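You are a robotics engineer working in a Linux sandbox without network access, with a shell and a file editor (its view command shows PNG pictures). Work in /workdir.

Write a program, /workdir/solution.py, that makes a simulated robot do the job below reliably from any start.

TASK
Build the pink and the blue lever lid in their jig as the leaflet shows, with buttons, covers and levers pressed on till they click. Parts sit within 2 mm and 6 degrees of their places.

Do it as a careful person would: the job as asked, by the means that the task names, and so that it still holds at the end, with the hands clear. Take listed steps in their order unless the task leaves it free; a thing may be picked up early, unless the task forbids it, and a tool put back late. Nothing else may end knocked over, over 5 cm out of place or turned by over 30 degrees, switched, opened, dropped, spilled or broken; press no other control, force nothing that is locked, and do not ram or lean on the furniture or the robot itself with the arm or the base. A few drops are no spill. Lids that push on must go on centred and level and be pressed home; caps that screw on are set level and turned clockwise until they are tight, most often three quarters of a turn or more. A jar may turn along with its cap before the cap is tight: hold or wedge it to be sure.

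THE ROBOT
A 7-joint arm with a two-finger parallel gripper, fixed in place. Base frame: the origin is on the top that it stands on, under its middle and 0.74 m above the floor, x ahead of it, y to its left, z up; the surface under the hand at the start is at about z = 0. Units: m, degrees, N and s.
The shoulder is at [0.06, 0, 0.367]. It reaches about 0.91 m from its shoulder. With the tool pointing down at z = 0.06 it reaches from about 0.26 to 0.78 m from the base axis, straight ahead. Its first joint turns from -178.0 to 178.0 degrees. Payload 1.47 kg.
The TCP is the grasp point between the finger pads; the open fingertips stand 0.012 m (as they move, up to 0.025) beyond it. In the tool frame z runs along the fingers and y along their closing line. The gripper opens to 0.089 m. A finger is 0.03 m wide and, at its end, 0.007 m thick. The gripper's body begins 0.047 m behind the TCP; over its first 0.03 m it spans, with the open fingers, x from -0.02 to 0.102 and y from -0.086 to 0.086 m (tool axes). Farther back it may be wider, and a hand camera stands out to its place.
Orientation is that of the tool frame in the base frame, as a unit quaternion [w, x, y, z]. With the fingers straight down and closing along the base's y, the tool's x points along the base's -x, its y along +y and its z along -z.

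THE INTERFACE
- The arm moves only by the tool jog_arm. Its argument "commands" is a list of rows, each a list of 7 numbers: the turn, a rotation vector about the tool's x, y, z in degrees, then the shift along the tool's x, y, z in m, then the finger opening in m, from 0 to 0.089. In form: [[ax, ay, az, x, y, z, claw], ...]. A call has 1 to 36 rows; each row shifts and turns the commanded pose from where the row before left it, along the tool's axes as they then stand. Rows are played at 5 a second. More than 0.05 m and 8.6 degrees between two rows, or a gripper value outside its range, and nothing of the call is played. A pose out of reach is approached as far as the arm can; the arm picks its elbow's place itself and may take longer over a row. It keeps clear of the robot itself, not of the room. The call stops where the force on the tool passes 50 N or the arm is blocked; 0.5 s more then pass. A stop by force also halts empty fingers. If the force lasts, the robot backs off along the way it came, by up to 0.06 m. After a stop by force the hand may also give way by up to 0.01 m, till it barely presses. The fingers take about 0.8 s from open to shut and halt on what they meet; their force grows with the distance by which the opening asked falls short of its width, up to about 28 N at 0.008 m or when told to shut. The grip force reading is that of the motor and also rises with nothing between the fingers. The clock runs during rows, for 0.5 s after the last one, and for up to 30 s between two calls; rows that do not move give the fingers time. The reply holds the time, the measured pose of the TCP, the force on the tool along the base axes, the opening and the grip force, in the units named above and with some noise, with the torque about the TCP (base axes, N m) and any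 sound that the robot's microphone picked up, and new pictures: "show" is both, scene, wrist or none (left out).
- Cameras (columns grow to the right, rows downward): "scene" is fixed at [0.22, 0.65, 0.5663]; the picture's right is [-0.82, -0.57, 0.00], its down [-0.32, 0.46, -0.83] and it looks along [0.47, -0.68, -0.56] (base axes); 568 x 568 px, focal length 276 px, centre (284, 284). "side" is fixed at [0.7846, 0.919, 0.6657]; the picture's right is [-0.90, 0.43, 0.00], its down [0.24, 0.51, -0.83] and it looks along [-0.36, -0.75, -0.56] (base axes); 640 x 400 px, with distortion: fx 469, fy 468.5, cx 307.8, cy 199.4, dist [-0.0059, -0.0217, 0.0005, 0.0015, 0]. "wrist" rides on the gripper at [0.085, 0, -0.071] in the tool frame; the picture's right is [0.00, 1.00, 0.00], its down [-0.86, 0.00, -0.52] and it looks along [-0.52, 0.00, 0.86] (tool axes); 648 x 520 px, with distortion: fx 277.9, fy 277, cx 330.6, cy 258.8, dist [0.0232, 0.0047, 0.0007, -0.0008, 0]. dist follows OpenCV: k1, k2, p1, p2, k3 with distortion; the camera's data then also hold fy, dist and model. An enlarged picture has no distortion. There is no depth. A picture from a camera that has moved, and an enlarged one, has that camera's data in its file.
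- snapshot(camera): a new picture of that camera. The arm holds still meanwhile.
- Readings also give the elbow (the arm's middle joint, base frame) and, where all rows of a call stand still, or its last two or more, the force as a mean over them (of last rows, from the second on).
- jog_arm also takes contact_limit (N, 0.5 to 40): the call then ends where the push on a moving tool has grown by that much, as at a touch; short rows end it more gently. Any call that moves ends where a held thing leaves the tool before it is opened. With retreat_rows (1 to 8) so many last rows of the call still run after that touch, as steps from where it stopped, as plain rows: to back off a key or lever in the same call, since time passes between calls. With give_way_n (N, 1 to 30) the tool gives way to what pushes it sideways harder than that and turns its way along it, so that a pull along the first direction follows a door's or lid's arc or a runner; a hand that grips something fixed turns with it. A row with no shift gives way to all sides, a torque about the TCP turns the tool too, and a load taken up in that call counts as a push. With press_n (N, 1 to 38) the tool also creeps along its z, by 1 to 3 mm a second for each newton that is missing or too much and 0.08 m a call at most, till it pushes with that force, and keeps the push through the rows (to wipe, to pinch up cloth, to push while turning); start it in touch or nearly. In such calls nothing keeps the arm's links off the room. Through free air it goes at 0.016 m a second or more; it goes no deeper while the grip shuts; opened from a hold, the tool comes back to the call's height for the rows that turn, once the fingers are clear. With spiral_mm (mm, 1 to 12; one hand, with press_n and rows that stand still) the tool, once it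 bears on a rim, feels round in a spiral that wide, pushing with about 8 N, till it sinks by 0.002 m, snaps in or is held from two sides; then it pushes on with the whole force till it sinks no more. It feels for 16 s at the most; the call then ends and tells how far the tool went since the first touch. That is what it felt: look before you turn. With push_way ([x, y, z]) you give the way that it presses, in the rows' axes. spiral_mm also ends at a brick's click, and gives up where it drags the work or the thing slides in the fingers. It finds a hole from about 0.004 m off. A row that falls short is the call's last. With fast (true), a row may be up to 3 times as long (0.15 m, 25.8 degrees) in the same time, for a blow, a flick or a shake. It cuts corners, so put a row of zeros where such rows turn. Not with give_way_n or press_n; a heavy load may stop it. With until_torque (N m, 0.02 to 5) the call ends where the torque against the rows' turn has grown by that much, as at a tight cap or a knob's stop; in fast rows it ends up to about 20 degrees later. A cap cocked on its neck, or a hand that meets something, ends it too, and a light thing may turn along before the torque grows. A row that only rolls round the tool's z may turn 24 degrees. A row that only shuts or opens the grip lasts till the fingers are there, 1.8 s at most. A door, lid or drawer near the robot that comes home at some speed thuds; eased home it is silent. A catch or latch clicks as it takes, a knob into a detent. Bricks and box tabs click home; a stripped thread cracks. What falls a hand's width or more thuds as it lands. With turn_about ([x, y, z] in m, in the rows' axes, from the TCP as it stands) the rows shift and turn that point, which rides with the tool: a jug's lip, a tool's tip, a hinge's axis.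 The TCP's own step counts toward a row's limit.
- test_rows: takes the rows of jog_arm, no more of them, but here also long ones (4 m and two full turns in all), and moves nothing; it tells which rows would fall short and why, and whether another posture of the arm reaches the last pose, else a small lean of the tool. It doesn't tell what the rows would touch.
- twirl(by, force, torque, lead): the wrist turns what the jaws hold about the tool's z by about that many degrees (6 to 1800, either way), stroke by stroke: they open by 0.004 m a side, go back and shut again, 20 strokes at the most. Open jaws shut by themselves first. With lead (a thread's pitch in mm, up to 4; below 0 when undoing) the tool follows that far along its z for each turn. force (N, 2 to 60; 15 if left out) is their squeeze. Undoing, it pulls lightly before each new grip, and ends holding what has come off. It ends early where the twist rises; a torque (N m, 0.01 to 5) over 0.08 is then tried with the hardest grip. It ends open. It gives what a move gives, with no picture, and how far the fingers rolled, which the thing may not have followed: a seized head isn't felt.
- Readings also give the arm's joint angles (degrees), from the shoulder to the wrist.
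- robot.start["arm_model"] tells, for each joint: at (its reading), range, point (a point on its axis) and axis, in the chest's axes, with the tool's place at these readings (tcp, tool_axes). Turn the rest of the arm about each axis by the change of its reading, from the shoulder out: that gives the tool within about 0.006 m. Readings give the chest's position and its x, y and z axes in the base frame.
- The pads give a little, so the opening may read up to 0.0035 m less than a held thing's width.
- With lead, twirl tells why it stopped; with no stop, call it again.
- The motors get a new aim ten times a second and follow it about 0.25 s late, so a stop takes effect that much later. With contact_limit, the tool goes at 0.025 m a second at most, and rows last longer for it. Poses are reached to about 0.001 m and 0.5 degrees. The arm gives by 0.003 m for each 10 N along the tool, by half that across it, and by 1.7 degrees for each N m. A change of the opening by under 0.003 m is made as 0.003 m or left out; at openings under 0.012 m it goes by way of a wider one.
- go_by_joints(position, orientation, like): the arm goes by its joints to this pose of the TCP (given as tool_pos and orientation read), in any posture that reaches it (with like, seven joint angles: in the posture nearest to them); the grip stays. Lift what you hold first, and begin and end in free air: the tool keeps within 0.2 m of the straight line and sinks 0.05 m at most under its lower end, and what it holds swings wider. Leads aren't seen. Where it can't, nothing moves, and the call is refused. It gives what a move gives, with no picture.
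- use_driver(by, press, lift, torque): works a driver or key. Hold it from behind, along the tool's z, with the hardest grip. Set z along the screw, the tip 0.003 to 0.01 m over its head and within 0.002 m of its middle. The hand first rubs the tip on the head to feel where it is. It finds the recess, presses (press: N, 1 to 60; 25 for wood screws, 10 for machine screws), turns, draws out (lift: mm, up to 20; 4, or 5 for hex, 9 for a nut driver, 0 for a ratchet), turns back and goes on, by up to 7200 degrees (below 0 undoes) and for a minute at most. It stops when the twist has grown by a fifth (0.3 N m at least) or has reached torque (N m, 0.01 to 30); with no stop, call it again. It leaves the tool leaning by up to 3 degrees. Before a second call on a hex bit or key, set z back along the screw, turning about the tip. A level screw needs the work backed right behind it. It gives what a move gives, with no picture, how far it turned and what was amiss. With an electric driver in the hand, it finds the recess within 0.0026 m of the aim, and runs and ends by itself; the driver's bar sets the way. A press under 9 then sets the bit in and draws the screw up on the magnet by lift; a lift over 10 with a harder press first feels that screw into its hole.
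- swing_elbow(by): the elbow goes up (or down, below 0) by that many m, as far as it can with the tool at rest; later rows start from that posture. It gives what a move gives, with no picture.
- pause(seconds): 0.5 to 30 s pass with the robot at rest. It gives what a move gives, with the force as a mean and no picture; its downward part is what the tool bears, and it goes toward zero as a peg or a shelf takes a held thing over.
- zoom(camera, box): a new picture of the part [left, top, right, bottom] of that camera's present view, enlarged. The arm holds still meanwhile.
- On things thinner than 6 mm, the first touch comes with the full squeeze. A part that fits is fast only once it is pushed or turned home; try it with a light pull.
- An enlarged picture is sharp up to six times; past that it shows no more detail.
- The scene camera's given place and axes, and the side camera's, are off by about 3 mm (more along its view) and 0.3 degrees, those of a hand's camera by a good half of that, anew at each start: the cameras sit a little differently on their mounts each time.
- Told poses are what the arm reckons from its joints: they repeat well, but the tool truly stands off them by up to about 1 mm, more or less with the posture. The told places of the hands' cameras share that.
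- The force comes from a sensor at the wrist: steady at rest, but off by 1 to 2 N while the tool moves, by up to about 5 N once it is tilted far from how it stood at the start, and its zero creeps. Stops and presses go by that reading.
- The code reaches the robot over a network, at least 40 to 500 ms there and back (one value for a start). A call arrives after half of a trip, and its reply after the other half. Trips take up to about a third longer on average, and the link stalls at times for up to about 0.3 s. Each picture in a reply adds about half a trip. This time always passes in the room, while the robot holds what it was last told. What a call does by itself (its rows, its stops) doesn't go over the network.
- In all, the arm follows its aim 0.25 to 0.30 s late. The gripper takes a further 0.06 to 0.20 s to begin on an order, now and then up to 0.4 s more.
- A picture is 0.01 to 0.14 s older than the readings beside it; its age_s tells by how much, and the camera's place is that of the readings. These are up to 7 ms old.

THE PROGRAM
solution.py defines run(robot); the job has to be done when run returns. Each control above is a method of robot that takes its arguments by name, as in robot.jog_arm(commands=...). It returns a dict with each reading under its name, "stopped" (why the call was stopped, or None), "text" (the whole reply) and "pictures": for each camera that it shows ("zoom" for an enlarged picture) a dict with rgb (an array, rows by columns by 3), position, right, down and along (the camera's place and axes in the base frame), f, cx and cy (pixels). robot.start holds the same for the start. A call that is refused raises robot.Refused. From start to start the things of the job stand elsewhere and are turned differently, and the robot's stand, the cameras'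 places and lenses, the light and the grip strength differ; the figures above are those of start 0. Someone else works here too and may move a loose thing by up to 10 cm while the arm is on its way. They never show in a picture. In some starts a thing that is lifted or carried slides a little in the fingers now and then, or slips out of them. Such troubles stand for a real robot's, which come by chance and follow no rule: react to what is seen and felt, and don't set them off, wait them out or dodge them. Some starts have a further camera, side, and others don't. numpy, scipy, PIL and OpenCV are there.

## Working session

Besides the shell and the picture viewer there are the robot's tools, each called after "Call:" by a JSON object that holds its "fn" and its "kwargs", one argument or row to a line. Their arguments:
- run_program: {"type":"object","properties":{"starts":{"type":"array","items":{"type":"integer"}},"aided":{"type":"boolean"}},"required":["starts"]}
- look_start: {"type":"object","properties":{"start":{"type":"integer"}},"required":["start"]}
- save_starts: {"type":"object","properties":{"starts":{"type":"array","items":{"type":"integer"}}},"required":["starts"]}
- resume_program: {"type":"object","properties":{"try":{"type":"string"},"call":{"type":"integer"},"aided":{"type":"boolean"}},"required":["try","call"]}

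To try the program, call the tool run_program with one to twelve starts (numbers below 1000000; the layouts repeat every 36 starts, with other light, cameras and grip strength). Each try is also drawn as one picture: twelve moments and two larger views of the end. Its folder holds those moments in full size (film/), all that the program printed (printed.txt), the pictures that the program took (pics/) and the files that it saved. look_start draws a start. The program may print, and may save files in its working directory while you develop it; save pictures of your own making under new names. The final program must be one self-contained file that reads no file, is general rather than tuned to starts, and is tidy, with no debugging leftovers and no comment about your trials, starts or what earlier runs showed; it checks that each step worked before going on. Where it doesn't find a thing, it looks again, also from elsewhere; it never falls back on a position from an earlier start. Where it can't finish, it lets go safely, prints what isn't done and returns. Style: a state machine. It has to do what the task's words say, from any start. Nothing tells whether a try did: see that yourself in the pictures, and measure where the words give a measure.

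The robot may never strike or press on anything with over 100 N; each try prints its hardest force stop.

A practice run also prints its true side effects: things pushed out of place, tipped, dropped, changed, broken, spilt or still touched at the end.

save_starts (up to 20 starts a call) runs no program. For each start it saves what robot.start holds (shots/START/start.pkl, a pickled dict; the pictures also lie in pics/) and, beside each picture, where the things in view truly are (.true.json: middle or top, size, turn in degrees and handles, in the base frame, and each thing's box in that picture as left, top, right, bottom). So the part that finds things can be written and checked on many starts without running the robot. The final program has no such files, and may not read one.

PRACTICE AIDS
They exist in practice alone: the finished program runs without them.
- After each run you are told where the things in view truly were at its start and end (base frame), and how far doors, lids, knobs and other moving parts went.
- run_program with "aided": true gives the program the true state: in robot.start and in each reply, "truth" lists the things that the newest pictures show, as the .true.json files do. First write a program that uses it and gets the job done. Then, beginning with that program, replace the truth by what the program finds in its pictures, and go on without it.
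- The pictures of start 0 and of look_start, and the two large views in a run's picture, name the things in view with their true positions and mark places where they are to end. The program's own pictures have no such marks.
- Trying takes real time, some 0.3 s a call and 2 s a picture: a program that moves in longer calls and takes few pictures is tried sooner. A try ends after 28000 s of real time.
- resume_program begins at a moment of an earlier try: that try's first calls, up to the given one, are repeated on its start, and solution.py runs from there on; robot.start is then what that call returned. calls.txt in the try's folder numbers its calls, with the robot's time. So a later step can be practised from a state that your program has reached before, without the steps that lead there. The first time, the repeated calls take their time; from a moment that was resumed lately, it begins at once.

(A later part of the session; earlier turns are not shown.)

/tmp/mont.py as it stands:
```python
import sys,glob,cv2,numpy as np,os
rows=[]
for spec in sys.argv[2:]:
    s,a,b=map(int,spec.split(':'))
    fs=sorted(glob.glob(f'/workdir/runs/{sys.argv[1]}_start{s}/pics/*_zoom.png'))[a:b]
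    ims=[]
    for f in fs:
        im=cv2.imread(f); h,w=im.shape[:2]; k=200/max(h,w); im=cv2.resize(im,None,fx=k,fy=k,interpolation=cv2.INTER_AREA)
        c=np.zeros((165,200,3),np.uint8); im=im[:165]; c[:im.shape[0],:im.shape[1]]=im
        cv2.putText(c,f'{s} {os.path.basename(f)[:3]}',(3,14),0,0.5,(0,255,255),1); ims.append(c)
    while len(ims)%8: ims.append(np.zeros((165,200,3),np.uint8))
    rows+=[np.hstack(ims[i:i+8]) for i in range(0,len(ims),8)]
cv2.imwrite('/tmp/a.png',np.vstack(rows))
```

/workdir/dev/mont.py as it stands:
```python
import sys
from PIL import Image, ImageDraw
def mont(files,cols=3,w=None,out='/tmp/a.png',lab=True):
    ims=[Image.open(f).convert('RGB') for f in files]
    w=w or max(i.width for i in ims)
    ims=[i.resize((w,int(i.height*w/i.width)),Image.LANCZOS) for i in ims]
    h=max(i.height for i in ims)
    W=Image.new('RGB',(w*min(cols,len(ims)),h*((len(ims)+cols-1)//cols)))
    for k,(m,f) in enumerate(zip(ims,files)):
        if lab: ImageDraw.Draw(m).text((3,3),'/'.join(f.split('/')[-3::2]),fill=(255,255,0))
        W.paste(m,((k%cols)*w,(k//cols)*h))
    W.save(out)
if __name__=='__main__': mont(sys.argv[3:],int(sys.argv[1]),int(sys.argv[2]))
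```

Call:
{"fn": "run_program", "kwargs": {
  "starts": [165,166,167,168,169,170,171,172,173,174,175,176]
}}

```text
start 165: the program ran to its end; ended at 680 s after 475 calls; force stops 0; side effects: none; picture: runs/085_start165/film.png
truly, at the start (base frame, m): lid valve middle [0.673, 0.221, 0.023], turned -179.0 degrees; valve seal middle [0.487, 0.244, 0.006], turned 24.0 degrees; lid stopper middle [0.353, 0.212, 0.012], turned 71.0 degrees; valve spring middle [0.629, 0.023, 0.008], turned -28.0 degrees; lid valve middle [0.104, -0.372, 0.023], turned -117.0 degrees; valve seal middle [0.233, -0.368, 0.006], turned -96.0 degrees; lid stopper middle [0.245, -0.251, 0.012], turned -56.0 degrees; valve button middle [0.546, 0.124, 0.006], turned 7.0 degrees; lid cover middle [0.549, 0.022, 0.014], turned 42.0 degrees; lid lever middle [0.496, 0.095, 0.005], turned 33.0 degrees; valve button middle [0.165, -0.425, 0.006], turned 28.0 degrees; lid cover middle [0.337, -0.12, 0.014], turned -10.0 degrees; lid lever middle [0.251, -0.143, 0.005], turned -51.0 degrees; leaflet middle [0.522, -0.225, 0.133], turned -135.0 degrees
truly, at the end (base frame, m): lid valve middle [0.262, -0.043, 0.035], turned -17.0 degrees; valve seal middle [0.34, 0.035, 0.022], turned -1.0 degrees; lid stopper middle [0.341, 0.036, 0.032], turned 44.0 degrees; valve spring middle [0.34, 0.036, 0.041], turned -26.0 degrees; lid valve middle [0.34, 0.035, 0.035], turned -30.0 degrees; valve seal middle [0.262, -0.043, 0.022], turned -11.0 degrees; lid stopper middle [0.261, -0.043, 0.032], turned -11.0 degrees; valve button middle [0.34, 0.035, 0.056], turned -1.0 degrees; lid cover middle [0.342, 0.034, 0.052], turned -46.0 degrees; lid lever middle [0.327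, 0.05, 0.063], turned -46.0 degrees; valve button middle [0.262, -0.043, 0.056], turned -177.0 degrees; lid cover middle [0.263, -0.044, 0.052], turned -46.0 degrees; lid lever middle [0.248, -0.029, 0.063], turned -46.0 degrees; leaflet middle [0.522, -0.225, 0.133], turned -135.0 degrees
seal of the blue lid: a move ended early (the held thing left the tool; the commanded pose is now the measured one)
Both lids are built.

start 166: the program ran to its end; ended at 773 s after 493 calls; force stops 0; side effects: none; picture: runs/085_start166/film.png
truly, at the start (base frame, m): lid valve middle [0.844, 0.113, 0.023], turned -45.0 degrees; valve seal middle [0.514, 0.427, 0.006], turned 21.0 degrees; lid stopper middle [0.593, 0.114, 0.012], turned -89.0 degrees; valve spring middle [0.564, -0.003, 0.008], turned -132.0 degrees; lid valve middle [0.375, -0.238, 0.023], turned 153.0 degrees; valve seal middle [0.231, -0.017, 0.006], turned -17.0 degrees; lid stopper middle [0.53, 0.042, 0.012], turned -33.0 degrees; valve spring middle [0.344, -0.018, 0.008], turned -21.0 degrees; valve button middle [0.483, 0.308, 0.006], turned 95.0 degrees; lid cover middle [0.738, 0.437, 0.014], turned 138.0 degrees; lid lever middle [0.658, 0.312, 0.005], turned -156.0 degrees; valve button middle [0.197, -0.101, 0.006], turned -6.0 degrees; lid cover middle [0.462, -0.037, 0.014], turned -6.0 degrees; lid lever middle [0.331, 0.055, 0.005], turned -45.0 degrees; leaflet middle [0.664, -0.084, 0.133], turned -135.0 degrees
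truly, at the end (base frame, m): lid valve middle [0.403, 0.1, 0.035], turned -85.0 degrees; valve seal middle [0.403, 0.099, 0.022], turned -6.0 degrees; lid stopper middle [0.481, 0.177, 0.032], turned -75.0 degrees; valve spring middle [0.403, 0.1, 0.041], turned -121.0 degrees; lid valve middle [0.481, 0.177, 0.035], turned -155.0 degrees; valve seal middle [0.48, 0.177, 0.022], turned 15.0 degrees; lid stopper middle [0.402, 0.1, 0.032], turned -22.0 degrees; valve spring middle [0.481, 0.177, 0.041], turned -3.0 degrees; valve button middle [0.481, 0.177, 0.056], turned 81.0 degrees; lid cover middle [0.482, 0.176, 0.052], turned -45.0 degrees; lid lever middle [0.467, 0.191, 0.063], turned -45.0 degrees; valve button middle [0.403, 0.1, 0.056], turned 33.0 degrees; lid cover middle [0.404, 0.098, 0.052], turned -44.0 degrees; lid lever middle [0.388, 0.113, 0.063], turned -44.0 degrees; leaflet middle [0.664, -0.085, 0.133], turned -135.0 degrees
cover of the pink lid: a move ended early (the held thing left the tool; the commanded pose is now the measured one)
Both lids are built.

start 167: the program ran to its end; ended at 1074 s after 590 calls; force stops 0; side effects: none; picture: runs/085_start167/film.png
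truly, at the start (base frame, m): lid valve middle [0.505, 0.128, 0.023], turned 26.0 degrees; valve seal middle [0.416, 0.317, 0.006], turned 9.0 degrees; lid stopper middle [0.414, 0.197, 0.012], turned -63.0 degrees; valve spring middle [0.594, 0.085, 0.008], turned -151.0 degrees; lid valve middle [0.3, -0.065, 0.023], turned -110.0 degrees; valve seal middle [0.286, -0.156, 0.006], turned -88.0 degrees; lid stopper middle [0.385, -0.038, 0.012], turned -59.0 degrees; valve spring middle [0.243, -0.099, 0.008], turned 173.0 degrees; valve button middle [0.632, 0.227, 0.006], turned -70.0 degrees; lid cover middle [0.449, 0.018, 0.014], turned -132.0 degrees; lid lever middle [0.361, 0.025, 0.005], turned -127.0 degrees; valve button middle [0.21, -0.375, 0.006], turned 122.0 degrees; lid cover middle [0.184, -0.196, 0.014], turned 69.0 degrees; lid lever middle [0.169, -0.11, 0.005], turned -121.0 degrees; leaflet middle [0.492, -0.172, 0.133], turned -136.0 degrees
truly, at the end (base frame, m): lid valve middle [0.227, -0.007, 0.035], turned -4.0 degrees; valve seal middle [0.226, -0.007, 0.022], turned -32.0 degrees; lid stopper middle [0.304, 0.071, 0.032], turned -77.0 degrees; valve spring middle [0.227, -0.007, 0.041], turned -163.0 degrees; lid valve middle [0.304, 0.071, 0.035], turned -74.0 degrees; valve seal middle [0.304, 0.071, 0.022], turned -28.0 degrees; lid stopper middle [0.227, -0.007, 0.032], turned -56.0 degrees; valve spring middle [0.303, 0.071, 0.041], turned -132.0 degrees; valve button middle [0.227, -0.007, 0.056], turned -102.0 degrees; lid cover middle [0.305, 0.07, 0.052], turned -44.0 degrees; lid lever middle [0.29, 0.085, 0.063], turned -44.0 degrees; valve button middle [0.304, 0.071, 0.056], turned -153.0 degrees; lid cover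 middle [0.228, -0.009, 0.052], turned -46.0 degrees; lid lever middle [0.213, 0.007, 0.063], turned -46.0 degrees; leaflet middle [0.492, -0.172, 0.133], turned -136.0 degrees
lever of the blue lid: a move ended early (the held thing left the tool; the commanded pose is now the measured one)
Both lids are built.

start 168: the program ran to its end; ended at 686 s after 474 calls; force stops 0; side effects: none; picture: runs/085_start168/film.png
truly, at the start (base frame, m): lid valve middle [0.666, 0.307, 0.023], turned 13.0 degrees; valve seal middle [0.492, 0.18, 0.006], turned -71.0 degrees; lid stopper middle [0.268, -0.041, 0.012], turned -160.0 degrees; valve spring middle [0.54, 0.154, 0.008], turned 5.0 degrees; lid valve middle [0.354, -0.076, 0.023], turned -81.0 degrees; valve seal middle [0.155, -0.112, 0.006], turned 57.0 degrees; lid stopper middle [0.41, 0.041, 0.012], turned -142.0 degrees; valve spring middle [0.307, -0.126, 0.008], turned 126.0 degrees; valve button middle [0.463, 0.385, 0.006], turned 107.0 degrees; lid cover middle [0.767, 0.232, 0.014], turned -26.0 degrees; lid lever middle [0.548, 0.382, 0.005], turned 141.0 degrees; valve button middle [0.202, 0.026, 0.006], turned -148.0 degrees; lid cover middle [0.308, -0.251, 0.014], turned -99.0 degrees; lid lever middle [0.239, -0.315, 0.005], turned -80.0 degrees; leaflet middle [0.558, -0.119, 0.133], turned -135.0 degrees
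truly, at the end (base frame, m): lid valve middle [0.297, 0.064, 0.035], turned 0.0 degrees; valve seal middle [0.375, 0.142, 0.022], turned -66.0 degrees; lid stopper middle [0.374, 0.142, 0.032], turned -124.0 degrees; valve spring middle [0.374, 0.141, 0.041], turned 12.0 degrees; lid valve middle [0.374, 0.142, 0.035], turned -45.0 degrees; valve seal middle [0.297, 0.064, 0.022], turned 159.0 degrees; lid stopper middle [0.297, 0.064, 0.032], turned -138.0 degrees; valve spring middle [0.297, 0.065, 0.041], turned 176.0 degrees; valve button middle [0.297, 0.064, 0.056], turned 80.0 degrees; lid cover middle [0.376, 0.14, 0.052], turned -45.0 degrees; lid lever middle [0.36, 0.155, 0.063], turned -45.0 degrees; valve button middle [0.374, 0.142, 0.056], turned 162.0 degrees; lid cover middle [0.298, 0.063, 0.052], turned -45.0 degrees; lid lever middle [0.283, 0.078, 0.063], turned -45.0 degrees; leaflet middle [0.558, -0.119, 0.133], turned -135.0 degrees
Both lids are built.

start 169: the program ran to its end; ended at 657 s after 447 calls; force stops 0; side effects: none; picture: runs/085_start169/film.png
truly, at the start (base frame, m): lid valve middle [0.543, 0.263, 0.023], turned -163.0 degrees; valve seal middle [0.514, 0.005, 0.006], turned 139.0 degrees; lid stopper middle [0.432, -0.11, 0.012], turned -120.0 degrees; valve spring middle [0.833, 0.085, 0.008], turned -44.0 degrees; lid valve middle [0.228, 0.013, 0.023], turned 55.0 degrees; valve seal middle [0.28, -0.196, 0.006], turned 50.0 degrees; lid stopper middle [0.355, -0.152, 0.012], turned -68.0 degrees; valve spring middle [0.355, -0.234, 0.008], turned 3.0 degrees; valve button middle [0.507, -0.05, 0.006], turned 78.0 degrees; lid cover middle [0.491, 0.174, 0.014], turned -128.0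 degrees; lid lever middle [0.488, 0.044, 0.006], turned 133.0 degrees; valve button middle [0.228, -0.054, 0.006], turned -4.0 degrees; lid cover middle [0.206, -0.219, 0.014], turned 49.0 degrees; lid lever middle [0.245, -0.391, 0.005], turned 137.0 degrees; leaflet middle [0.605, -0.218, 0.133], turned -135.0 degrees
truly, at the end (base frame, m): lid valve middle [0.333, -0.042, 0.035], turned 151.0 degrees; valve seal middle [0.409, 0.035, 0.022], turned 147.0 degrees; lid stopper middle [0.41, 0.036, 0.032], turned -97.0 degrees; valve spring middle [0.333, -0.042, 0.041], turned -116.0 degrees; lid valve middle [0.41, 0.035, 0.035], turned 61.0 degrees; valve seal middle [0.333, -0.042, 0.022], turned 73.0 degrees; lid stopper middle [0.333, -0.042, 0.032], turned -53.0 degrees; valve spring middle [0.41, 0.036, 0.041], turned 53.0 degrees; valve button middle [0.41, 0.035, 0.056], turned 93.0 degrees; lid cover middle [0.411, 0.034, 0.052], turned -45.0 degrees; lid lever middle [0.396, 0.049, 0.063], turned -44.0 degrees; valve button middle [0.333, -0.042, 0.056], turned 2.0 degrees; lid cover middle [0.334, -0.044, 0.052], turned -45.0 degrees; lid lever middle [0.319, -0.028, 0.063], turned -45.0 degrees; leaflet middle [0.605, -0.218, 0.133], turned -135.0 degrees
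Both lids are built.

start 170: the program ran to its end; ended at 594 s after 440 calls; force stops 0; side effects: none; picture: runs/085_start170/film.png
truly, at the start (base frame, m): lid valve middle [0.554, 0.076, 0.023], turned -26.0 degrees; valve seal middle [0.469, 0.263, 0.006], turned -107.0 degrees; lid stopper middle [0.637, 0.38, 0.012], turned 57.0 degrees; valve spring middle [0.526, 0.209, 0.008], turned -62.0 degrees; lid valve middle [0.486, -0.052, 0.023], turned 104.0 degrees; valve seal middle [0.217, -0.107, 0.006], turned -104.0 degrees; lid stopper middle [0.637, 0.124, 0.012], turned 17.0 degrees; valve spring middle [0.462, 0.001, 0.008], turned -100.0 degrees; valve button middle [0.634, 0.261, 0.006], turned 144.0 degrees; lid cover middle [0.754, 0.284, 0.014], turned -13.0 degrees; lid lever middle [0.543, 0.005, 0.005], turned -59.0 degrees; valve button middle [0.256, -0.164, 0.006], turned 76.0 degrees; lid cover middle [0.368, -0.112, 0.014], turned -44.0 degrees; lid lever middle [0.376, -0.235, 0.005], turned 73.0 degrees; leaflet middle [0.628, -0.119, 0.133], turned -135.0 degrees
truly, at the end (base frame, m): lid valve middle [0.445, 0.142, 0.035], turned -13.0 degrees; valve seal middle [0.445, 0.142, 0.022], turned -124.0 degrees; lid stopper middle [0.445, 0.142, 0.032], turned 41.0 degrees; valve spring middle [0.367, 0.064, 0.041], turned -68.0 degrees; lid valve middle [0.368, 0.064, 0.035], turned 121.0 degrees; valve seal middle [0.368, 0.064, 0.022], turned -59.0 degrees; lid stopper middle [0.367, 0.064, 0.032], turned 12.0 degrees; valve spring middle [0.446, 0.142, 0.041], turned -87.0 degrees; valve button middle [0.445, 0.142, 0.056], turned 142.0 degrees; lid cover middle [0.447, 0.141, 0.052], turned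 -46.0 degrees; lid lever middle [0.432, 0.156, 0.063], turned -46.0 degrees; valve button middle [0.368, 0.064, 0.056], turned 131.0 degrees; lid cover middle [0.369, 0.063, 0.052], turned -45.0 degrees; lid lever middle [0.354, 0.078, 0.063], turned -45.0 degrees; leaflet middle [0.628, -0.119, 0.133], turned -135.0 degrees
Both lids are built.

start 171: the program ran to its end; ended at 720 s after 471 calls; force stops 0; side effects: none; picture: runs/085_start171/film.png
truly, at the start (base frame, m): lid valve middle [0.432, -0.284, 0.023], turned 20.0 degrees; valve seal middle [0.328, 0.094, 0.006], turned 121.0 degrees; lid stopper middle [0.231, -0.05, 0.012], turned -4.0 degrees; valve spring middle [0.368, 0.163, 0.008], turned 0.0 degrees; lid valve middle [0.378, -0.222, 0.023], turned 21.0 degrees; valve seal middle [0.305, -0.392, 0.006], turned 107.0 degrees; lid stopper middle [0.222, -0.398, 0.012], turned -169.0 degrees; valve spring middle [0.431, -0.18, 0.008], turned 172.0 degrees; valve button middle [0.397, -0.046, 0.006], turned 18.0 degrees; lid cover middle [0.17, 0.13, 0.014], turned 40.0 degrees; lid lever middle [0.336, -0.057, 0.005], turned 24.0 degrees; valve button middle [0.379, -0.392, 0.006], turned -52.0 degrees; lid cover middle [0.311, -0.47, 0.014], turned -86.0 degrees; lid lever middle [0.445, -0.597, 0.005], turned 124.0 degrees; leaflet middle [0.579, -0.24, 0.133], turned -90.0 degrees
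truly, at the end (base frame, m): lid valve middle [0.265, -0.294, 0.035], turned -18.0 degrees; valve seal middle [0.265, -0.294, 0.022], turned 50.0 degrees; lid stopper middle [0.265, -0.184, 0.032], turned -34.0 degrees; lid valve middle [0.265, -0.185, 0.035], turned 6.0 degrees; valve seal middle [0.265, -0.185, 0.022], turned 115.0 degrees; lid stopper middle [0.265, -0.294, 0.032], turned -157.0 degrees; valve spring middle [0.265, -0.184, 0.041], turned 128.0 degrees; valve button middle [0.265, -0.294, 0.056], turned -32.0 degrees; lid cover middle [0.267, -0.184, 0.052], turned 1.0 degrees; lid lever middle [0.246, -0.185, 0.063], turned 1.0 degrees; valve button middle [0.265, -0.185, 0.056], turned -44.0 degrees; lid cover middle [0.267, -0.294, 0.052], turned 1.0 degrees; lid lever middle [0.245, -0.294, 0.063], turned 1.0 degrees; leaflet middle [0.579, -0.24, 0.133], turned -90.0 degrees
valve of the blue lid: the fingers did not close on it
valve of the blue lid: it is no longer where it was
Both lids are built.

start 172: the program ran to its end; ended at 672 s after 511 calls; force stops 0; side effects: none; picture: runs/085_start172/film.png
truly, at the start (base frame, m): lid valve middle [0.602, 0.258, 0.023], turned 46.0 degrees; valve seal middle [0.598, 0.144, 0.006], turned 113.0 degrees; lid stopper middle [0.556, 0.201, 0.012], turned -138.0 degrees; valve spring middle [0.674, 0.337, 0.008], turned -130.0 degrees; lid valve middle [0.269, -0.058, 0.023], turned -47.0 degrees; valve seal middle [0.158, -0.06, 0.006], turned -134.0 degrees; lid stopper middle [0.373, -0.098, 0.012], turned -105.0 degrees; valve spring middle [0.262, 0.074, 0.008], turned -44.0 degrees; valve button middle [0.595, 0.419, 0.006], turned 11.0 degrees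; lid cover middle [0.441, 0.293, 0.014], turned -171.0 degrees; lid lever middle [0.5, 0.111, 0.005], turned -126.0 degrees; valve button middle [0.227, -0.32, 0.006], turned 153.0 degrees; lid cover middle [0.452, -0.02, 0.014], turned 108.0 degrees; lid lever middle [0.3, -0.191, 0.005], turned 98.0 degrees; leaflet middle [0.603, -0.13, 0.133], turned -135.0 degrees
truly, at the end (base frame, m): lid valve middle [0.332, 0.028, 0.035], turned 17.0 degrees; valve seal middle [0.41, 0.107, 0.022], turned 117.0 degrees; lid stopper middle [0.41, 0.106, 0.032], turned -147.0 degrees; valve spring middle [0.332, 0.029, 0.041], turned -151.0 degrees; lid valve middle [0.41, 0.107, 0.035], turned -23.0 degrees; valve seal middle [0.332, 0.028, 0.022], turned 145.0 degrees; lid stopper middle [0.332, 0.028, 0.032], turned -80.0 degrees; valve spring middle [0.41, 0.107, 0.041], turned -44.0 degrees; valve button middle [0.332, 0.028, 0.056], turned -28.0 degrees; lid cover middle [0.411, 0.105, 0.052], turned -45.0 degrees; lid lever middle [0.396, 0.12, 0.063], turned -45.0 degrees; valve button middle [0.41, 0.107, 0.056], turned -131.0 degrees; lid cover middle [0.333, 0.027, 0.052], turned -45.0 degrees; lid lever middle [0.318, 0.042, 0.063], turned -45.0 degrees; leaflet middle [0.603, -0.13, 0.133], turned -135.0 degrees
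valve of the blue lid: the fingers did not close on it
valve of the blue lid: it is no longer where it was
lever of the blue lid: it did not click
Both lids are built.

start 173: the program ran to its end; ended at 681 s after 464 calls; force stops 0; side effects: none; picture: runs/085_start173/film.png
truly, at the start (base frame, m): lid valve middle [0.464, 0.047, 0.023], turned 133.0 degrees; valve seal middle [0.43, 0.3, 0.006], turned -173.0 degrees; lid stopper middle [0.545, 0.146, 0.012], turned 167.0 degrees; valve spring middle [0.612, 0.204, 0.008], turned -169.0 degrees; lid valve middle [0.343, -0.099, 0.023], turned -164.0 degrees; valve seal middle [0.327, -0.25, 0.006], turned -69.0 degrees; lid stopper middle [0.409, -0.013, 0.012], turned 93.0 degrees; valve button middle [0.608, 0.054, 0.006], turned -137.0 degrees; lid cover middle [0.569, 0.341, 0.014], turned -77.0 degrees; lid lever middle [0.657, 0.276, 0.005], turned 134.0 degrees; valve button middle [0.242, -0.023, 0.006], turned -117.0 degrees; lid cover middle [0.364, -0.354, 0.014], turned -151.0 degrees; lid lever middle [0.209, -0.006, 0.005], turned -6.0 degrees; leaflet middle [0.593, -0.155, 0.133], turned -135.0 degrees
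truly, at the end (base frame, m): lid valve middle [0.41, 0.106, 0.035], turned 143.0 degrees; valve seal middle [0.41, 0.106, 0.022], turned 157.0 degrees; lid stopper middle [0.409, 0.106, 0.032], turned 172.0 degrees; valve spring middle [0.41, 0.106, 0.041], turned -164.0 degrees; lid valve middle [0.332, 0.028, 0.035], turned -138.0 degrees; valve seal middle [0.332, 0.028, 0.022], turned -12.0 degrees; lid stopper middle [0.332, 0.028, 0.032], turned 98.0 degrees; valve button middle [0.332, 0.028, 0.056], turned -131.0 degrees; lid cover middle [0.411, 0.105, 0.052], turned -45.0 degrees; lid lever middle [0.395, 0.12, 0.063], turned -45.0 degrees; valve button middle [0.41, 0.106, 0.056], turned -87.0 degrees; lid cover middle [0.333, 0.026, 0.052], turned -45.0 degrees; lid lever middle [0.318, 0.041, 0.063], turned -44.0 degrees; leaflet middle [0.593, -0.155, 0.133], turned -135.0 degrees
cover of the blue lid: there is no free way to it
Both lids are built.

start 174: the program ran to its end; ended at 1234 s after 852 calls; force stops 0; side effects: none; picture: runs/085_start174/film.png
truly, at the start (base frame, m): lid valve middle [0.504, -0.01, 0.023], turned -175.0 degrees; valve seal middle [0.69, 0.289, 0.006], turned -99.0 degrees; lid stopper middle [0.503, 0.12, 0.012], turned 139.0 degrees; valve spring middle [0.491, 0.305, 0.008], turned 134.0 degrees; lid valve middle [0.6, 0.051, 0.023], turned -145.0 degrees; valve seal middle [0.256, -0.183, 0.006], turned -75.0 degrees; lid stopper middle [0.335, -0.08, 0.012], turned -153.0 degrees; valve spring middle [0.295, -0.13, 0.008], turned -139.0 degrees; valve button middle [0.414, 0.233, 0.006], turned 103.0 degrees; lid cover middle [0.597, 0.163, 0.014], turned -57.0 degrees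; lid lever middle [0.467, 0.193, 0.005], turned -142.0 degrees; valve button middle [0.285, -0.372, 0.006], turned -145.0 degrees; lid cover middle [0.349, -0.307, 0.014], turned 149.0 degrees; lid lever middle [0.396, -0.025, 0.005], turned -105.0 degrees
truly, at the end (base frame, m): lid valve middle [0.41, 0.106, 0.035], turned -160.0 degrees; valve seal middle [0.41, 0.106, 0.022], turned -105.0 degrees; lid stopper middle [0.41, 0.106, 0.032], turned 149.0 degrees; valve spring middle [0.332, 0.029, 0.041], turned 99.0 degrees; lid valve middle [0.332, 0.029, 0.035], turned -147.0 degrees; valve seal middle [0.332, 0.029, 0.022], turned -32.0 degrees; lid stopper middle [0.332, 0.029, 0.032], turned -134.0 degrees; valve spring middle [0.41, 0.106, 0.041], turned -106.0 degrees; valve button middle [0.41, 0.106, 0.056], turned 89.0 degrees; lid cover middle [0.412, 0.105, 0.052], turned -46.0 degrees; lid lever middle [0.397, 0.12, 0.063], turned -46.0 degrees; valve button middle [0.332, 0.029, 0.056], turned 120.0 degrees; lid cover middle [0.333, 0.028, 0.052], turned -46.0 degrees; lid lever middle [0.318, 0.043, 0.063], turned -46.0 degrees; leaflet middle [0.593, -0.155, 0.133], turned -135.0 degrees
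seal of the pink lid: a move ended early (the held thing left the tool; the commanded pose is now the measured one)
stopper of the pink lid: a move ended early (stopped in row 2: the held thing left the tool; the commanded pose is now the measured one)
stopper of the pink lid: a move ended early (stopped in row 1: the held thing left the tool; the commanded pose is now the measured one)
spring of the blue lid: the fingers did not close on it
spring of the blue lid: it is no longer where it was
button of the blue lid: a move ended early (the held thing left the tool; the commanded pose is now the measured one)
button of the blue lid: it cannot be taken in a way that leads to its seat
button of the blue lid: it cannot be taken in a way that leads to its seat
button of the blue lid: it cannot be taken in a way that leads to its seat
lever of the pink lid: a move ended early (the held thing left the tool; the commanded pose is now the measured one)
Both lids are built.

start 175: the program ran to its end; ended at 1037 s after 584 calls; force stops 0; side effects: none; picture: runs/085_start175/film.png
truly, at the start (base frame, m): lid valve middle [0.596, 0.484, 0.023], turned 168.0 degrees; valve seal middle [0.512, 0.334, 0.006], turned -31.0 degrees; lid stopper middle [0.475, 0.073, 0.012], turned -36.0 degrees; valve spring middle [0.67, 0.214, 0.008], turned -31.0 degrees; lid valve middle [0.253, 0.09, 0.023], turned -29.0 degrees; valve seal middle [0.36, 0.031, 0.006], turned -34.0 degrees; lid stopper middle [0.546, 0.123, 0.012], turned 31.0 degrees; valve spring middle [0.401, -0.167, 0.008], turned -77.0 degrees; valve button middle [0.737, 0.201, 0.006], turned 20.0 degrees; lid cover middle [0.401, 0.341, 0.014], turned -155.0 degrees; lid lever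 middle [0.767, 0.314, 0.005], turned -91.0 degrees; valve button middle [0.343, -0.177, 0.006], turned -74.0 degrees; lid cover middle [0.396, -0.055, 0.014], turned 69.0 degrees; lid lever middle [0.296, -0.034, 0.005], turned -130.0 degrees
truly, at the end (base frame, m): lid valve middle [0.445, 0.212, 0.035], turned 157.0 degrees; valve seal middle [0.367, 0.135, 0.022], turned -49.0 degrees; lid stopper middle [0.444, 0.212, 0.032], turned -24.0 degrees; valve spring middle [0.445, 0.212, 0.041], turned -25.0 degrees; lid valve middle [0.367, 0.135, 0.035], turned -46.0 degrees; valve seal middle [0.445, 0.212, 0.022], turned -7.0 degrees; lid stopper middle [0.367, 0.135, 0.032], turned 34.0 degrees; valve spring middle [0.367, 0.134, 0.041], turned -24.0 degrees; valve button middle [0.445, 0.212, 0.056], turned 35.0 degrees; lid cover middle [0.446, 0.211, 0.052], turned -45.0 degrees; lid lever middle [0.431, 0.226, 0.063], turned -45.0 degrees; valve button middle [0.367, 0.135, 0.056], turned -21.0 degrees; lid cover middle [0.368, 0.133, 0.052], turned -45.0 degrees; lid lever middle [0.353, 0.148, 0.063], turned -45.0 degrees; leaflet middle [0.628, -0.049, 0.133], turned -135.0 degrees
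lever of the pink lid: it is not where it seemed to be
Both lids are built.

start 176: the program ran to its end; ended at 751 s after 536 calls; force stops 0; side effects: none; picture: runs/085_start176/film.png
truly, at the start (base frame, m): lid valve middle [0.54, 0.195, 0.023], turned -44.0 degrees; valve seal middle [0.516, 0.348, 0.006], turned -11.0 degrees; lid stopper middle [0.625, 0.507, 0.012], turned -84.0 degrees; valve spring middle [0.584, 0.247, 0.008], turned 135.0 degrees; lid valve middle [0.348, -0.151, 0.023], turned 121.0 degrees; valve seal middle [0.154, -0.084, 0.006], turned -54.0 degrees; lid stopper middle [0.271, -0.036, 0.012], turned -123.0 degrees; valve spring middle [0.377, -0.002, 0.008], turned -48.0 degrees; valve button middle [0.591, 0.305, 0.006], turned 18.0 degrees; lid cover middle [0.463, 0.13, 0.014], turned -152.0 degrees; lid lever middle [0.737, 0.404, 0.005], turned 121.0 degrees; valve button middle [0.423, 0.009, 0.006], turned 67.0 degrees; lid cover middle [0.207, 0.109, 0.014], turned -176.0 degrees; lid lever middle [0.382, 0.139, 0.005], turned -144.0 degrees; leaflet middle [0.595, -0.002, 0.133], turned -133.0 degrees
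truly, at the end (base frame, m): lid valve middle [0.41, 0.248, 0.035], turned -19.0 degrees; valve seal middle [0.41, 0.248, 0.022], turned -8.0 degrees; lid stopper middle [0.409, 0.248, 0.032], turned -90.0 degrees; valve spring middle [0.332, 0.17, 0.041], turned 138.0 degrees; lid valve middle [0.332, 0.17, 0.035], turned 180.0 degrees; valve seal middle [0.332, 0.17, 0.022], turned -138.0 degrees; lid stopper middle [0.332, 0.171, 0.032], turned -88.0 degrees; valve spring middle [0.41, 0.248, 0.041], turned -6.0 degrees; valve button middle [0.332, 0.17, 0.056], turned 29.0 degrees; lid cover middle [0.411, 0.247, 0.052], turned -45.0 degrees; lid lever middle [0.396, 0.262, 0.063], turned -45.0 degrees; valve button middle [0.41, 0.248, 0.056], turned 108.0 degrees; lid cover middle [0.333, 0.169, 0.052], turned -45.0 degrees; lid lever middle [0.318, 0.184, 0.063], turned -44.0 degrees; leaflet middle [0.595, -0.002, 0.133], turned -133.0 degrees
Both lids are built.
```

```bash
cd /workdir; for s in 165 171 173 174 167 175; do echo $s $(ls runs/085_start$s/pics/*_zoom.png | wc -l); done; python3 /tmp/mont.py 085 171:-32:-16 165:-30:-14 173:-30:-14
```

```text
165 66
171 68
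173 67
174 138
167 86
175 95
```

View /tmp/a.png

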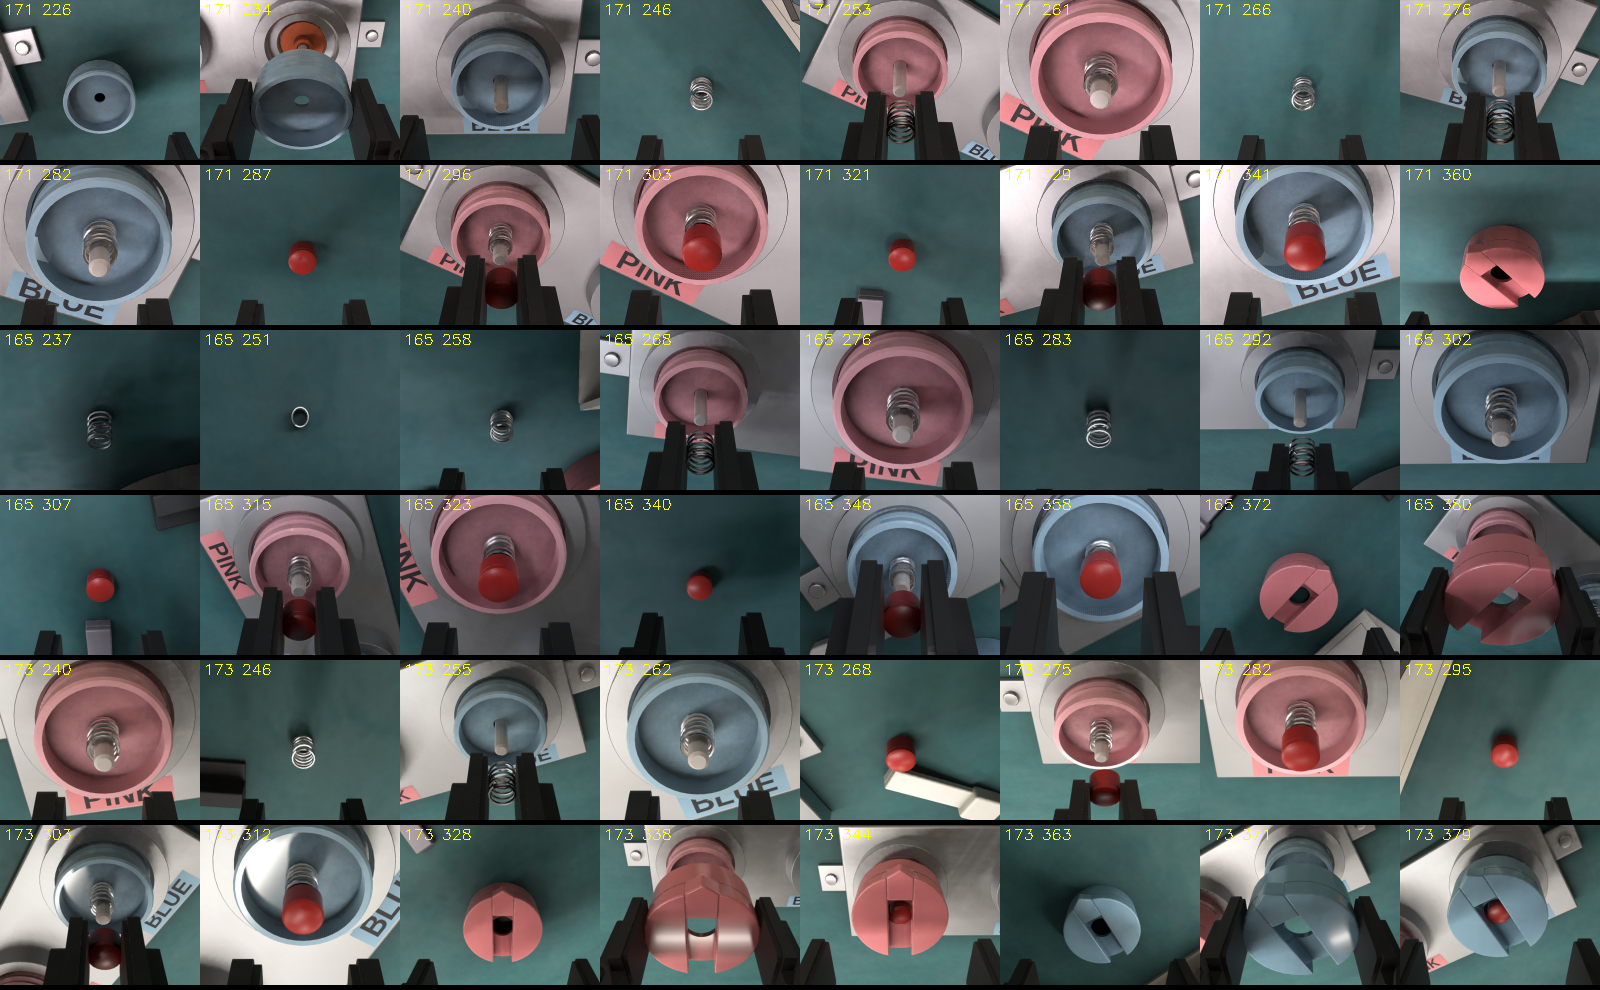

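```bash
cd /workdir; python3 /tmp/mont.py 085 174:-72:-16
```

```text
(no output)
```

View /tmp/a.png

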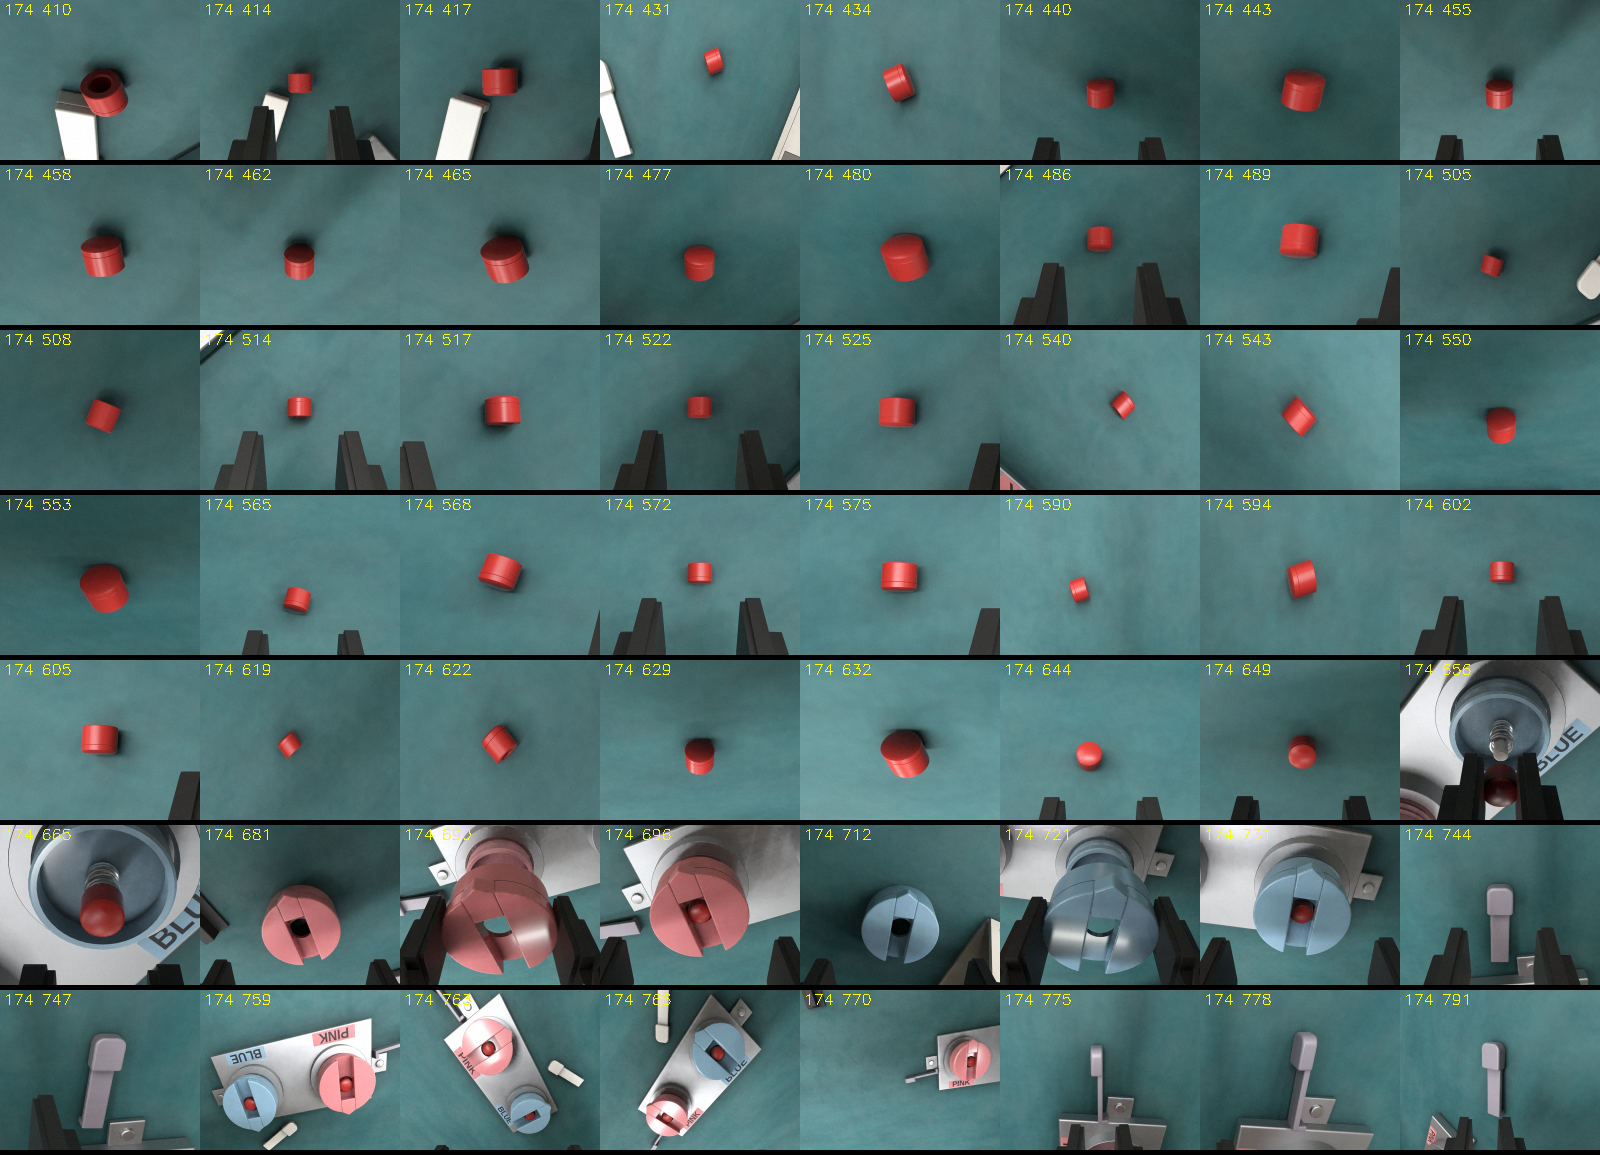

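```bash
cd /workdir; sed -n 1,215p dev/src/h_holding.py
```

```text
# ----------------------------------------------------------------- holding

# Where the pads take a part, its width there, how far the fingertips reach below that point, and the closing lines,
# all in the part's axes. A part is built in with its first grip; the others are for moving it or turning it over.
# A grip is of no use for turning a part over that is more askew in the hand than the limit. Pads and part give by
# so much at most.
Grip = namedtuple("Grip", "centre width reach lines cost limit give", defaults=[180, 3.8])
ALL_ROUND = range(0, 360, 10)
RADII = compass(ALL_ROUND)
DIAGONALS = unit(np.vstack([RADII + Z, RADII - Z]))
GRIPS = {"valve": [Grip(34 * Z, 7, 10, RADII, 0), Grip(41 * Z, 7, 5, RADII, 8),
                   Grip(1.6 * Z, 35, 3, RADII, 12, give=7)],
         "seal": [Grip(7.5 * Z, 14, 3, RADII, 0, 135), Grip(1.5 * Z, 34, 8, RADII, 8, 135, 22)],
         "stopper": [Grip(18 * Z, 51, 6, RADII, 0)],
         "spring": [Grip(10 * Z, 12.5, 4, RADII, 0), Grip(8 * Z, 16.5, 3, (Z, -Z), 10),
                    Grip(8 * Z, 19, 3, DIAGONALS, 14)],
         "button": [Grip(5.5 * Z, 14, 3, RADII, 0), Grip(5.5 * Z, 11, 3, (Z, -Z), 8),
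                    Grip(5.5 * Z, 17.2, 3, DIAGONALS, 14)],
         "cover": [Grip(15 * Z, 60, 5, RADII[abs(RADII[:, 1]) > 0.7], 0)],
         "lever": [Grip(4.6 * Z - 27 * X, 17.8, 2.2, (Y, -Y), 0, 100), Grip(2 * Z + 8.3 * X, 3.2, 0.5, (Z, -Z), 0),
                   Grip(2 * Z + 8.3 * X, 14, 2, (Y, -Y), 9, 100), Grip(2 * Z, 65.8, 5, (X, -X), 14)]}
HOVER = 60
# The rounds in which holds are sought: the usual ones, those between them, those near an edge of the pads, and
# those with the camera just over the bench. Each has a turn of the closing lines, the hand's leans and the part's
# inset on the pads.
LEANS = np.array([0, 14, -14, 28, -28, 40, 50, 56])
ROUNDS = [*((skew, np.minimum(LEANS + skew * np.sign(LEANS), 57), None) for skew in (0, 5, -2.5, 2.5)),
          *((skew, (4, -4), inset) for inset in (8, 22, 3.5, 26.5) for skew in (0, 5)),
          (0, (20, -20), 26.5), (0, (-35, -38), None)]

# The hand's pose on the part, the part's pose in the hand, and the opening with which the fingers come down.
Hold = namedtuple("Hold", "pose held grip opening cost")
# The hand's lean and roll as it sets a part down, and the tilt at which the part will lie, if that can be told.
Turnover = namedtuple("Turnover", "lean roll tilt cost")


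def hand_turn(heading, lean, roll=0):
    """The hand pointing down with its closing line along the heading; a lean above zero lifts the camera."""
    return turned(Z, heading + 90) @ turned(X, 180 + roll) @ turned(Y, lean)


def hand_at(point, heading, lean, gap, reach, inset=None):
    """The pose in which the pads meet at the point, their lowest corner by the reach below and the inset beside it."""
    sine, cosine = np.sin(np.radians(abs(lean))), np.cos(np.radians(lean))
    inset = inset or (min(15, reach / 2 / sine) if lean else 15)
    pad = (np.sign(lean) * (inset - 15), 0, fingertip(gap) - (reach - inset * sine) / cosine)
    return frame(point) @ hand_turn(heading, lean) @ frame(np.negative(pad))


def askew(held):
    """By how much a part's axis is off that of the hand."""
    return 180 - tilt_of(held)


@lru_cache(None)
def hand_leans(gap):
    """The leans in which a part can be set down; for each the way up in the hand's axes and its lowest height."""
    leans, balls = np.arange(-50, 56), hand_balls(gap)
    ups = np.array([hand_turn(0, lean)[2, :3] for lean in leans])
    return leans, ups, (balls[:, :3] @ ups.T - balls[:, 3:]).min(0) - 1


def turnover(part, held, gap):
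    """How to set a part that rolls down so that it drops and rocks little, and comes to lie as upright as may be."""
    leans, ups, lowest = hand_leans(round(gap))
    drops = ((moved(held, part.shape.corners) @ ups.T).min(0) - lowest).clip(0)
    tilts, lies = np.degrees(np.arccos((ups @ held[:3, 2]).clip(-1, 1))), np.array(KINDS[part.name].lies)[:, 1]
    ends = lies[abs(tilts[:, None] - lies).argmin(1)]
    costs = drops + np.minimum((tilts - ends) ** 2 / 64, 25) + ends ** 2 / 400 + abs(leans) / 1000
    if part.name == "seal":  # stood on its rim, it tips toward its hub
        costs += 3 * (tilts - 76).clip(0)
    return Turnover(leans[costs.argmin()], 0, ends[costs.argmin()], costs.min())


def flat_turnover(held):
    """The same for a flat part. If it is held by its faces, it is stood on its edge and tipped toward its back."""
    if abs(held[1, 2]) > 0.7:
        return Turnover(np.degrees(np.arctan(held[2, 0] / held[0, 0])), -40 * np.sign(held[1, 2]), None, 0)
    upright = np.degrees(np.arctan2(held[0, 2], -held[2, 2]))
    lean = np.clip(upright, -50 if upright < -85 else -33, 55)
    return Turnover(lean, 0, 0 if abs(lean - upright) < 20 else None, 0)


class Planner:
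    """Chooses how to take parts and how to put them down."""

    def __init__(self, pilot):
        self.pilot, self.room = pilot, pilot.room

    def wrist_effort(self, pose):
        """The cost of turning the hand from where it is to this pose, and of coming near the end of its spin."""
        spin, aim = spin_of(pose), self.pilot.arm.aim
        return abs(spin - spin_of(aim)) / 90 + abs(pose[2, 0] - aim[2, 0]) + max(0, abs(spin) - 120) / 40

    def rough_holds(self, part, shunned, skew, leans, inset):
        """The ways to take the part, heeding nothing else in the room."""
        lies, floor = [part.pose], part.corners[:, 2].min() if part.perched else 0
        if part.name == "spring" and tilt_of(part.pose) > 45:  # either of its ends may become its top
            lies.append(end_for_end(SPRING, part.pose))
        for grip, lie in product(GRIPS[part.name], lies):
            centre = moved(lie, grip.centre)
            for axis in grip.lines @ (lie @ turned(Z, skew * (len(grip.lines) > 2)))[:3, :3].T:
                if abs(axis[2]) > (0.13 if KINDS[part.name].is_round else 0.55):
                    continue
                levelled = frame(centre, swing(axis, unit(axis * (1, 1, 0)))) @ frame(-centre) @ lie
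                for lean, (spare, rise) in product(leans, ((14, 0), (7, 0), (7, 2))):
                    slant = (inset or 0) * np.sin(np.radians(abs(lean)))  # of the fingertips, over the inset
                    reach = min(grip.reach + slant, centre[2] - floor - 2)
                    pose = hand_at(centre + Z * rise, heading_of(axis), lean, grip.width, reach, inset)
                    if slant > max(reach - rise, 0) or stretch(pose) > 722:
                        continue
                    held = inverse(pose) @ levelled
                    cost = (0.1 * abs(lean) + 0.2 * askew(held) + (14 - spare) / 3 + rise + self.wrist_effort(pose)
                            + grip.cost + 25 * (askew(held) > grip.limit) + max(0, 222 - stretch(backed(pose, HOVER)))
                            + 14 * sum(agree(pose, bad, 25, 25) for bad in shunned))
                    if KINDS[part.name].rolls and tilt_of(part.pose) > 45:
                        cost += turnover(part, held, grip.width).cost
                    yield Hold(pose, held, grip, grip.width + spare, cost)

    def clearance(self, hold, part, but):
        """The least clearance of the hand on its way down to the part."""
        pads = moved(inverse(hold.held), hand_balls(round(hold.opening))[:, :3])
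        fingers = moved(inverse(hold.held), hand_balls(round(hold.grip.width) + 3)[:, :3])
        if min(part.shape.distance(pads).min(), part.shape.distance(fingers).min()) < 0.3:
            return -1
        but = [part, self.room.table, *but]
        least = self.pilot.hand_clearance(hold.pose, hold.grip.width, but)
        for back in (0, 20, 40, HOVER):
            if least > 0:
                least = min(least, self.pilot.hand_clearance(backed(hold.pose, back), hold.opening, but))
        return least

    def holds(self, part, shunned=(), but=()):
        """The free holds within the arm's reach, the best first. A tight fit adds to a hold's cost."""
        for ways in ROUNDS:
            rough, waiting = sorted(self.rough_holds(part, shunned, *ways), key=lambda hold: -hold.cost), []
            while rough or waiting:
                if waiting and not (rough and rough[-1].cost < waiting[-1].cost):
                    hold = waiting.pop()
                    if self.pilot.reaches(hold.pose, backed(hold.pose, HOVER)):
                        yield hold
                else:
                    hold = rough.pop()
                    clearance = self.clearance(hold, part, but)
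                    if clearance > 0:
                        waiting.append(hold._replace(cost=hold.cost + max(0, 6 - clearance)))
                        waiting.sort(key=lambda hold: -hold.cost)

    def placing(self, name, held, seat):
        """The seat, turned about its axis for a round part, to which the hand can bring the part, or None."""
        gap = GRIPS[name][0].width + 7
        seats = [seat @ turned(Z, spin) for spin in (ALL_ROUND if KINDS[name].is_round else [0])]
        for seat in sorted(seats, key=lambda seat: self.wrist_effort(seat @ inverse(held))):
            poses = [raised(seat @ inverse(held), by) for by in (1, 25, 55)]
            if (all(is_roomy(pose) and self.pilot.hand_clearance(pose, gap) > 0 for pose in poses)
                    and self.pilot.reaches(*poses)):
                return seat
        return None

    def plan(self, part, seat, shunned, keen):
        """A hold, and whether it lets the part go straight to its seat; else it has to be set down and taken anew.

        When keen, an awkward hold that leads to the seat is preferred to setting the part down.
        """
        best, tried = None, []
        for hold in self.holds(part, shunned):
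            best = best or hold
            if seat is None or hold.cost > best.cost + (16 if keen else 7):
                break
            if hold.grip is GRIPS[part.name][0] and askew(hold.held) < (36 if keen else 20):
                key = hold.held[:3, 2] if KINDS[part.name].is_round else hold.held[:3, :3]
                if not any(np.allclose(key, old, atol=0.02) for old in tried):
                    tried.append(key)
                    if self.placing(part.name, hold.held, seat) is not None:
                        return hold, True
        return best, False

    def pressing(self, part, point):
        """The pose for the shut fingers to press this point of the part; under load they slide outward a little."""
        spot = moved(part.pose, point) - 2 * compass(heading_of(part.middle - PIVOT))
        headings = ALL_ROUND if KINDS[part.name].is_round else heading_of(part.pose[:3, 0]) + np.array([0, 180])
        for lean in (0, 8, 16, 24):
            poses = [hand_at(spot, heading, sign * lean, 0, 0) for heading in headings for sign in (1, -1)]
            for pose in sorted(poses, key=self.wrist_effort):
                if is_roomy(pose) and self.pilot.reaches(pose, raised(pose, 35)):
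                    return pose
        raise NoWay("the hand cannot get at it to press it")

    def blocker(self, part):
        """A loose part without which this one could be taken, or None."""
        near = [thing for thing in self.room.loose if thing is not part and thing.name in GRIPS
                and norm(thing.middle - part.middle) < 150]
        near.sort(key=lambda thing: norm(thing.middle - part.middle))
        return next((thing for thing in near if next(self.holds(part, but=[thing]), None)), None)

    def resting(self, load, gap, spots, seat):
        """The pose in which to set the load down: if it may be, one from where it goes to its seat or turns upright."""
        way = turnover(load, load.pose, gap) if KINDS[load.name].rolls else flat_turnover(load.pose)
        note('  way', way)  #dbg
        poses = []
        for pose in islice(self.restings(load, gap, spots, way), 24):
            if seat is None or way.tilt is None:
                return pose
            put = replace(load, pose=pose @ load.pose)
            lie, axis = (Y * way.tilt, put.pose[:3, 2]) if way.tilt else (KINDS[put.name].lies[0], put.pose[:3, 0])
            put.pose = lying(put.shape, lie, heading_of(axis), put.middle)
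            hold, direct = self.plan(put, seat, (), True)
            if direct or way.tilt and hold and turnover(put, hold.held, hold.grip.width).tilt < way.tilt:
                return pose
            poses.append(pose)
        if not poses:
            raise Trouble("there is no room to set it down")
        return poses[0]

    def restings(self, load, gap, spots, way):
```

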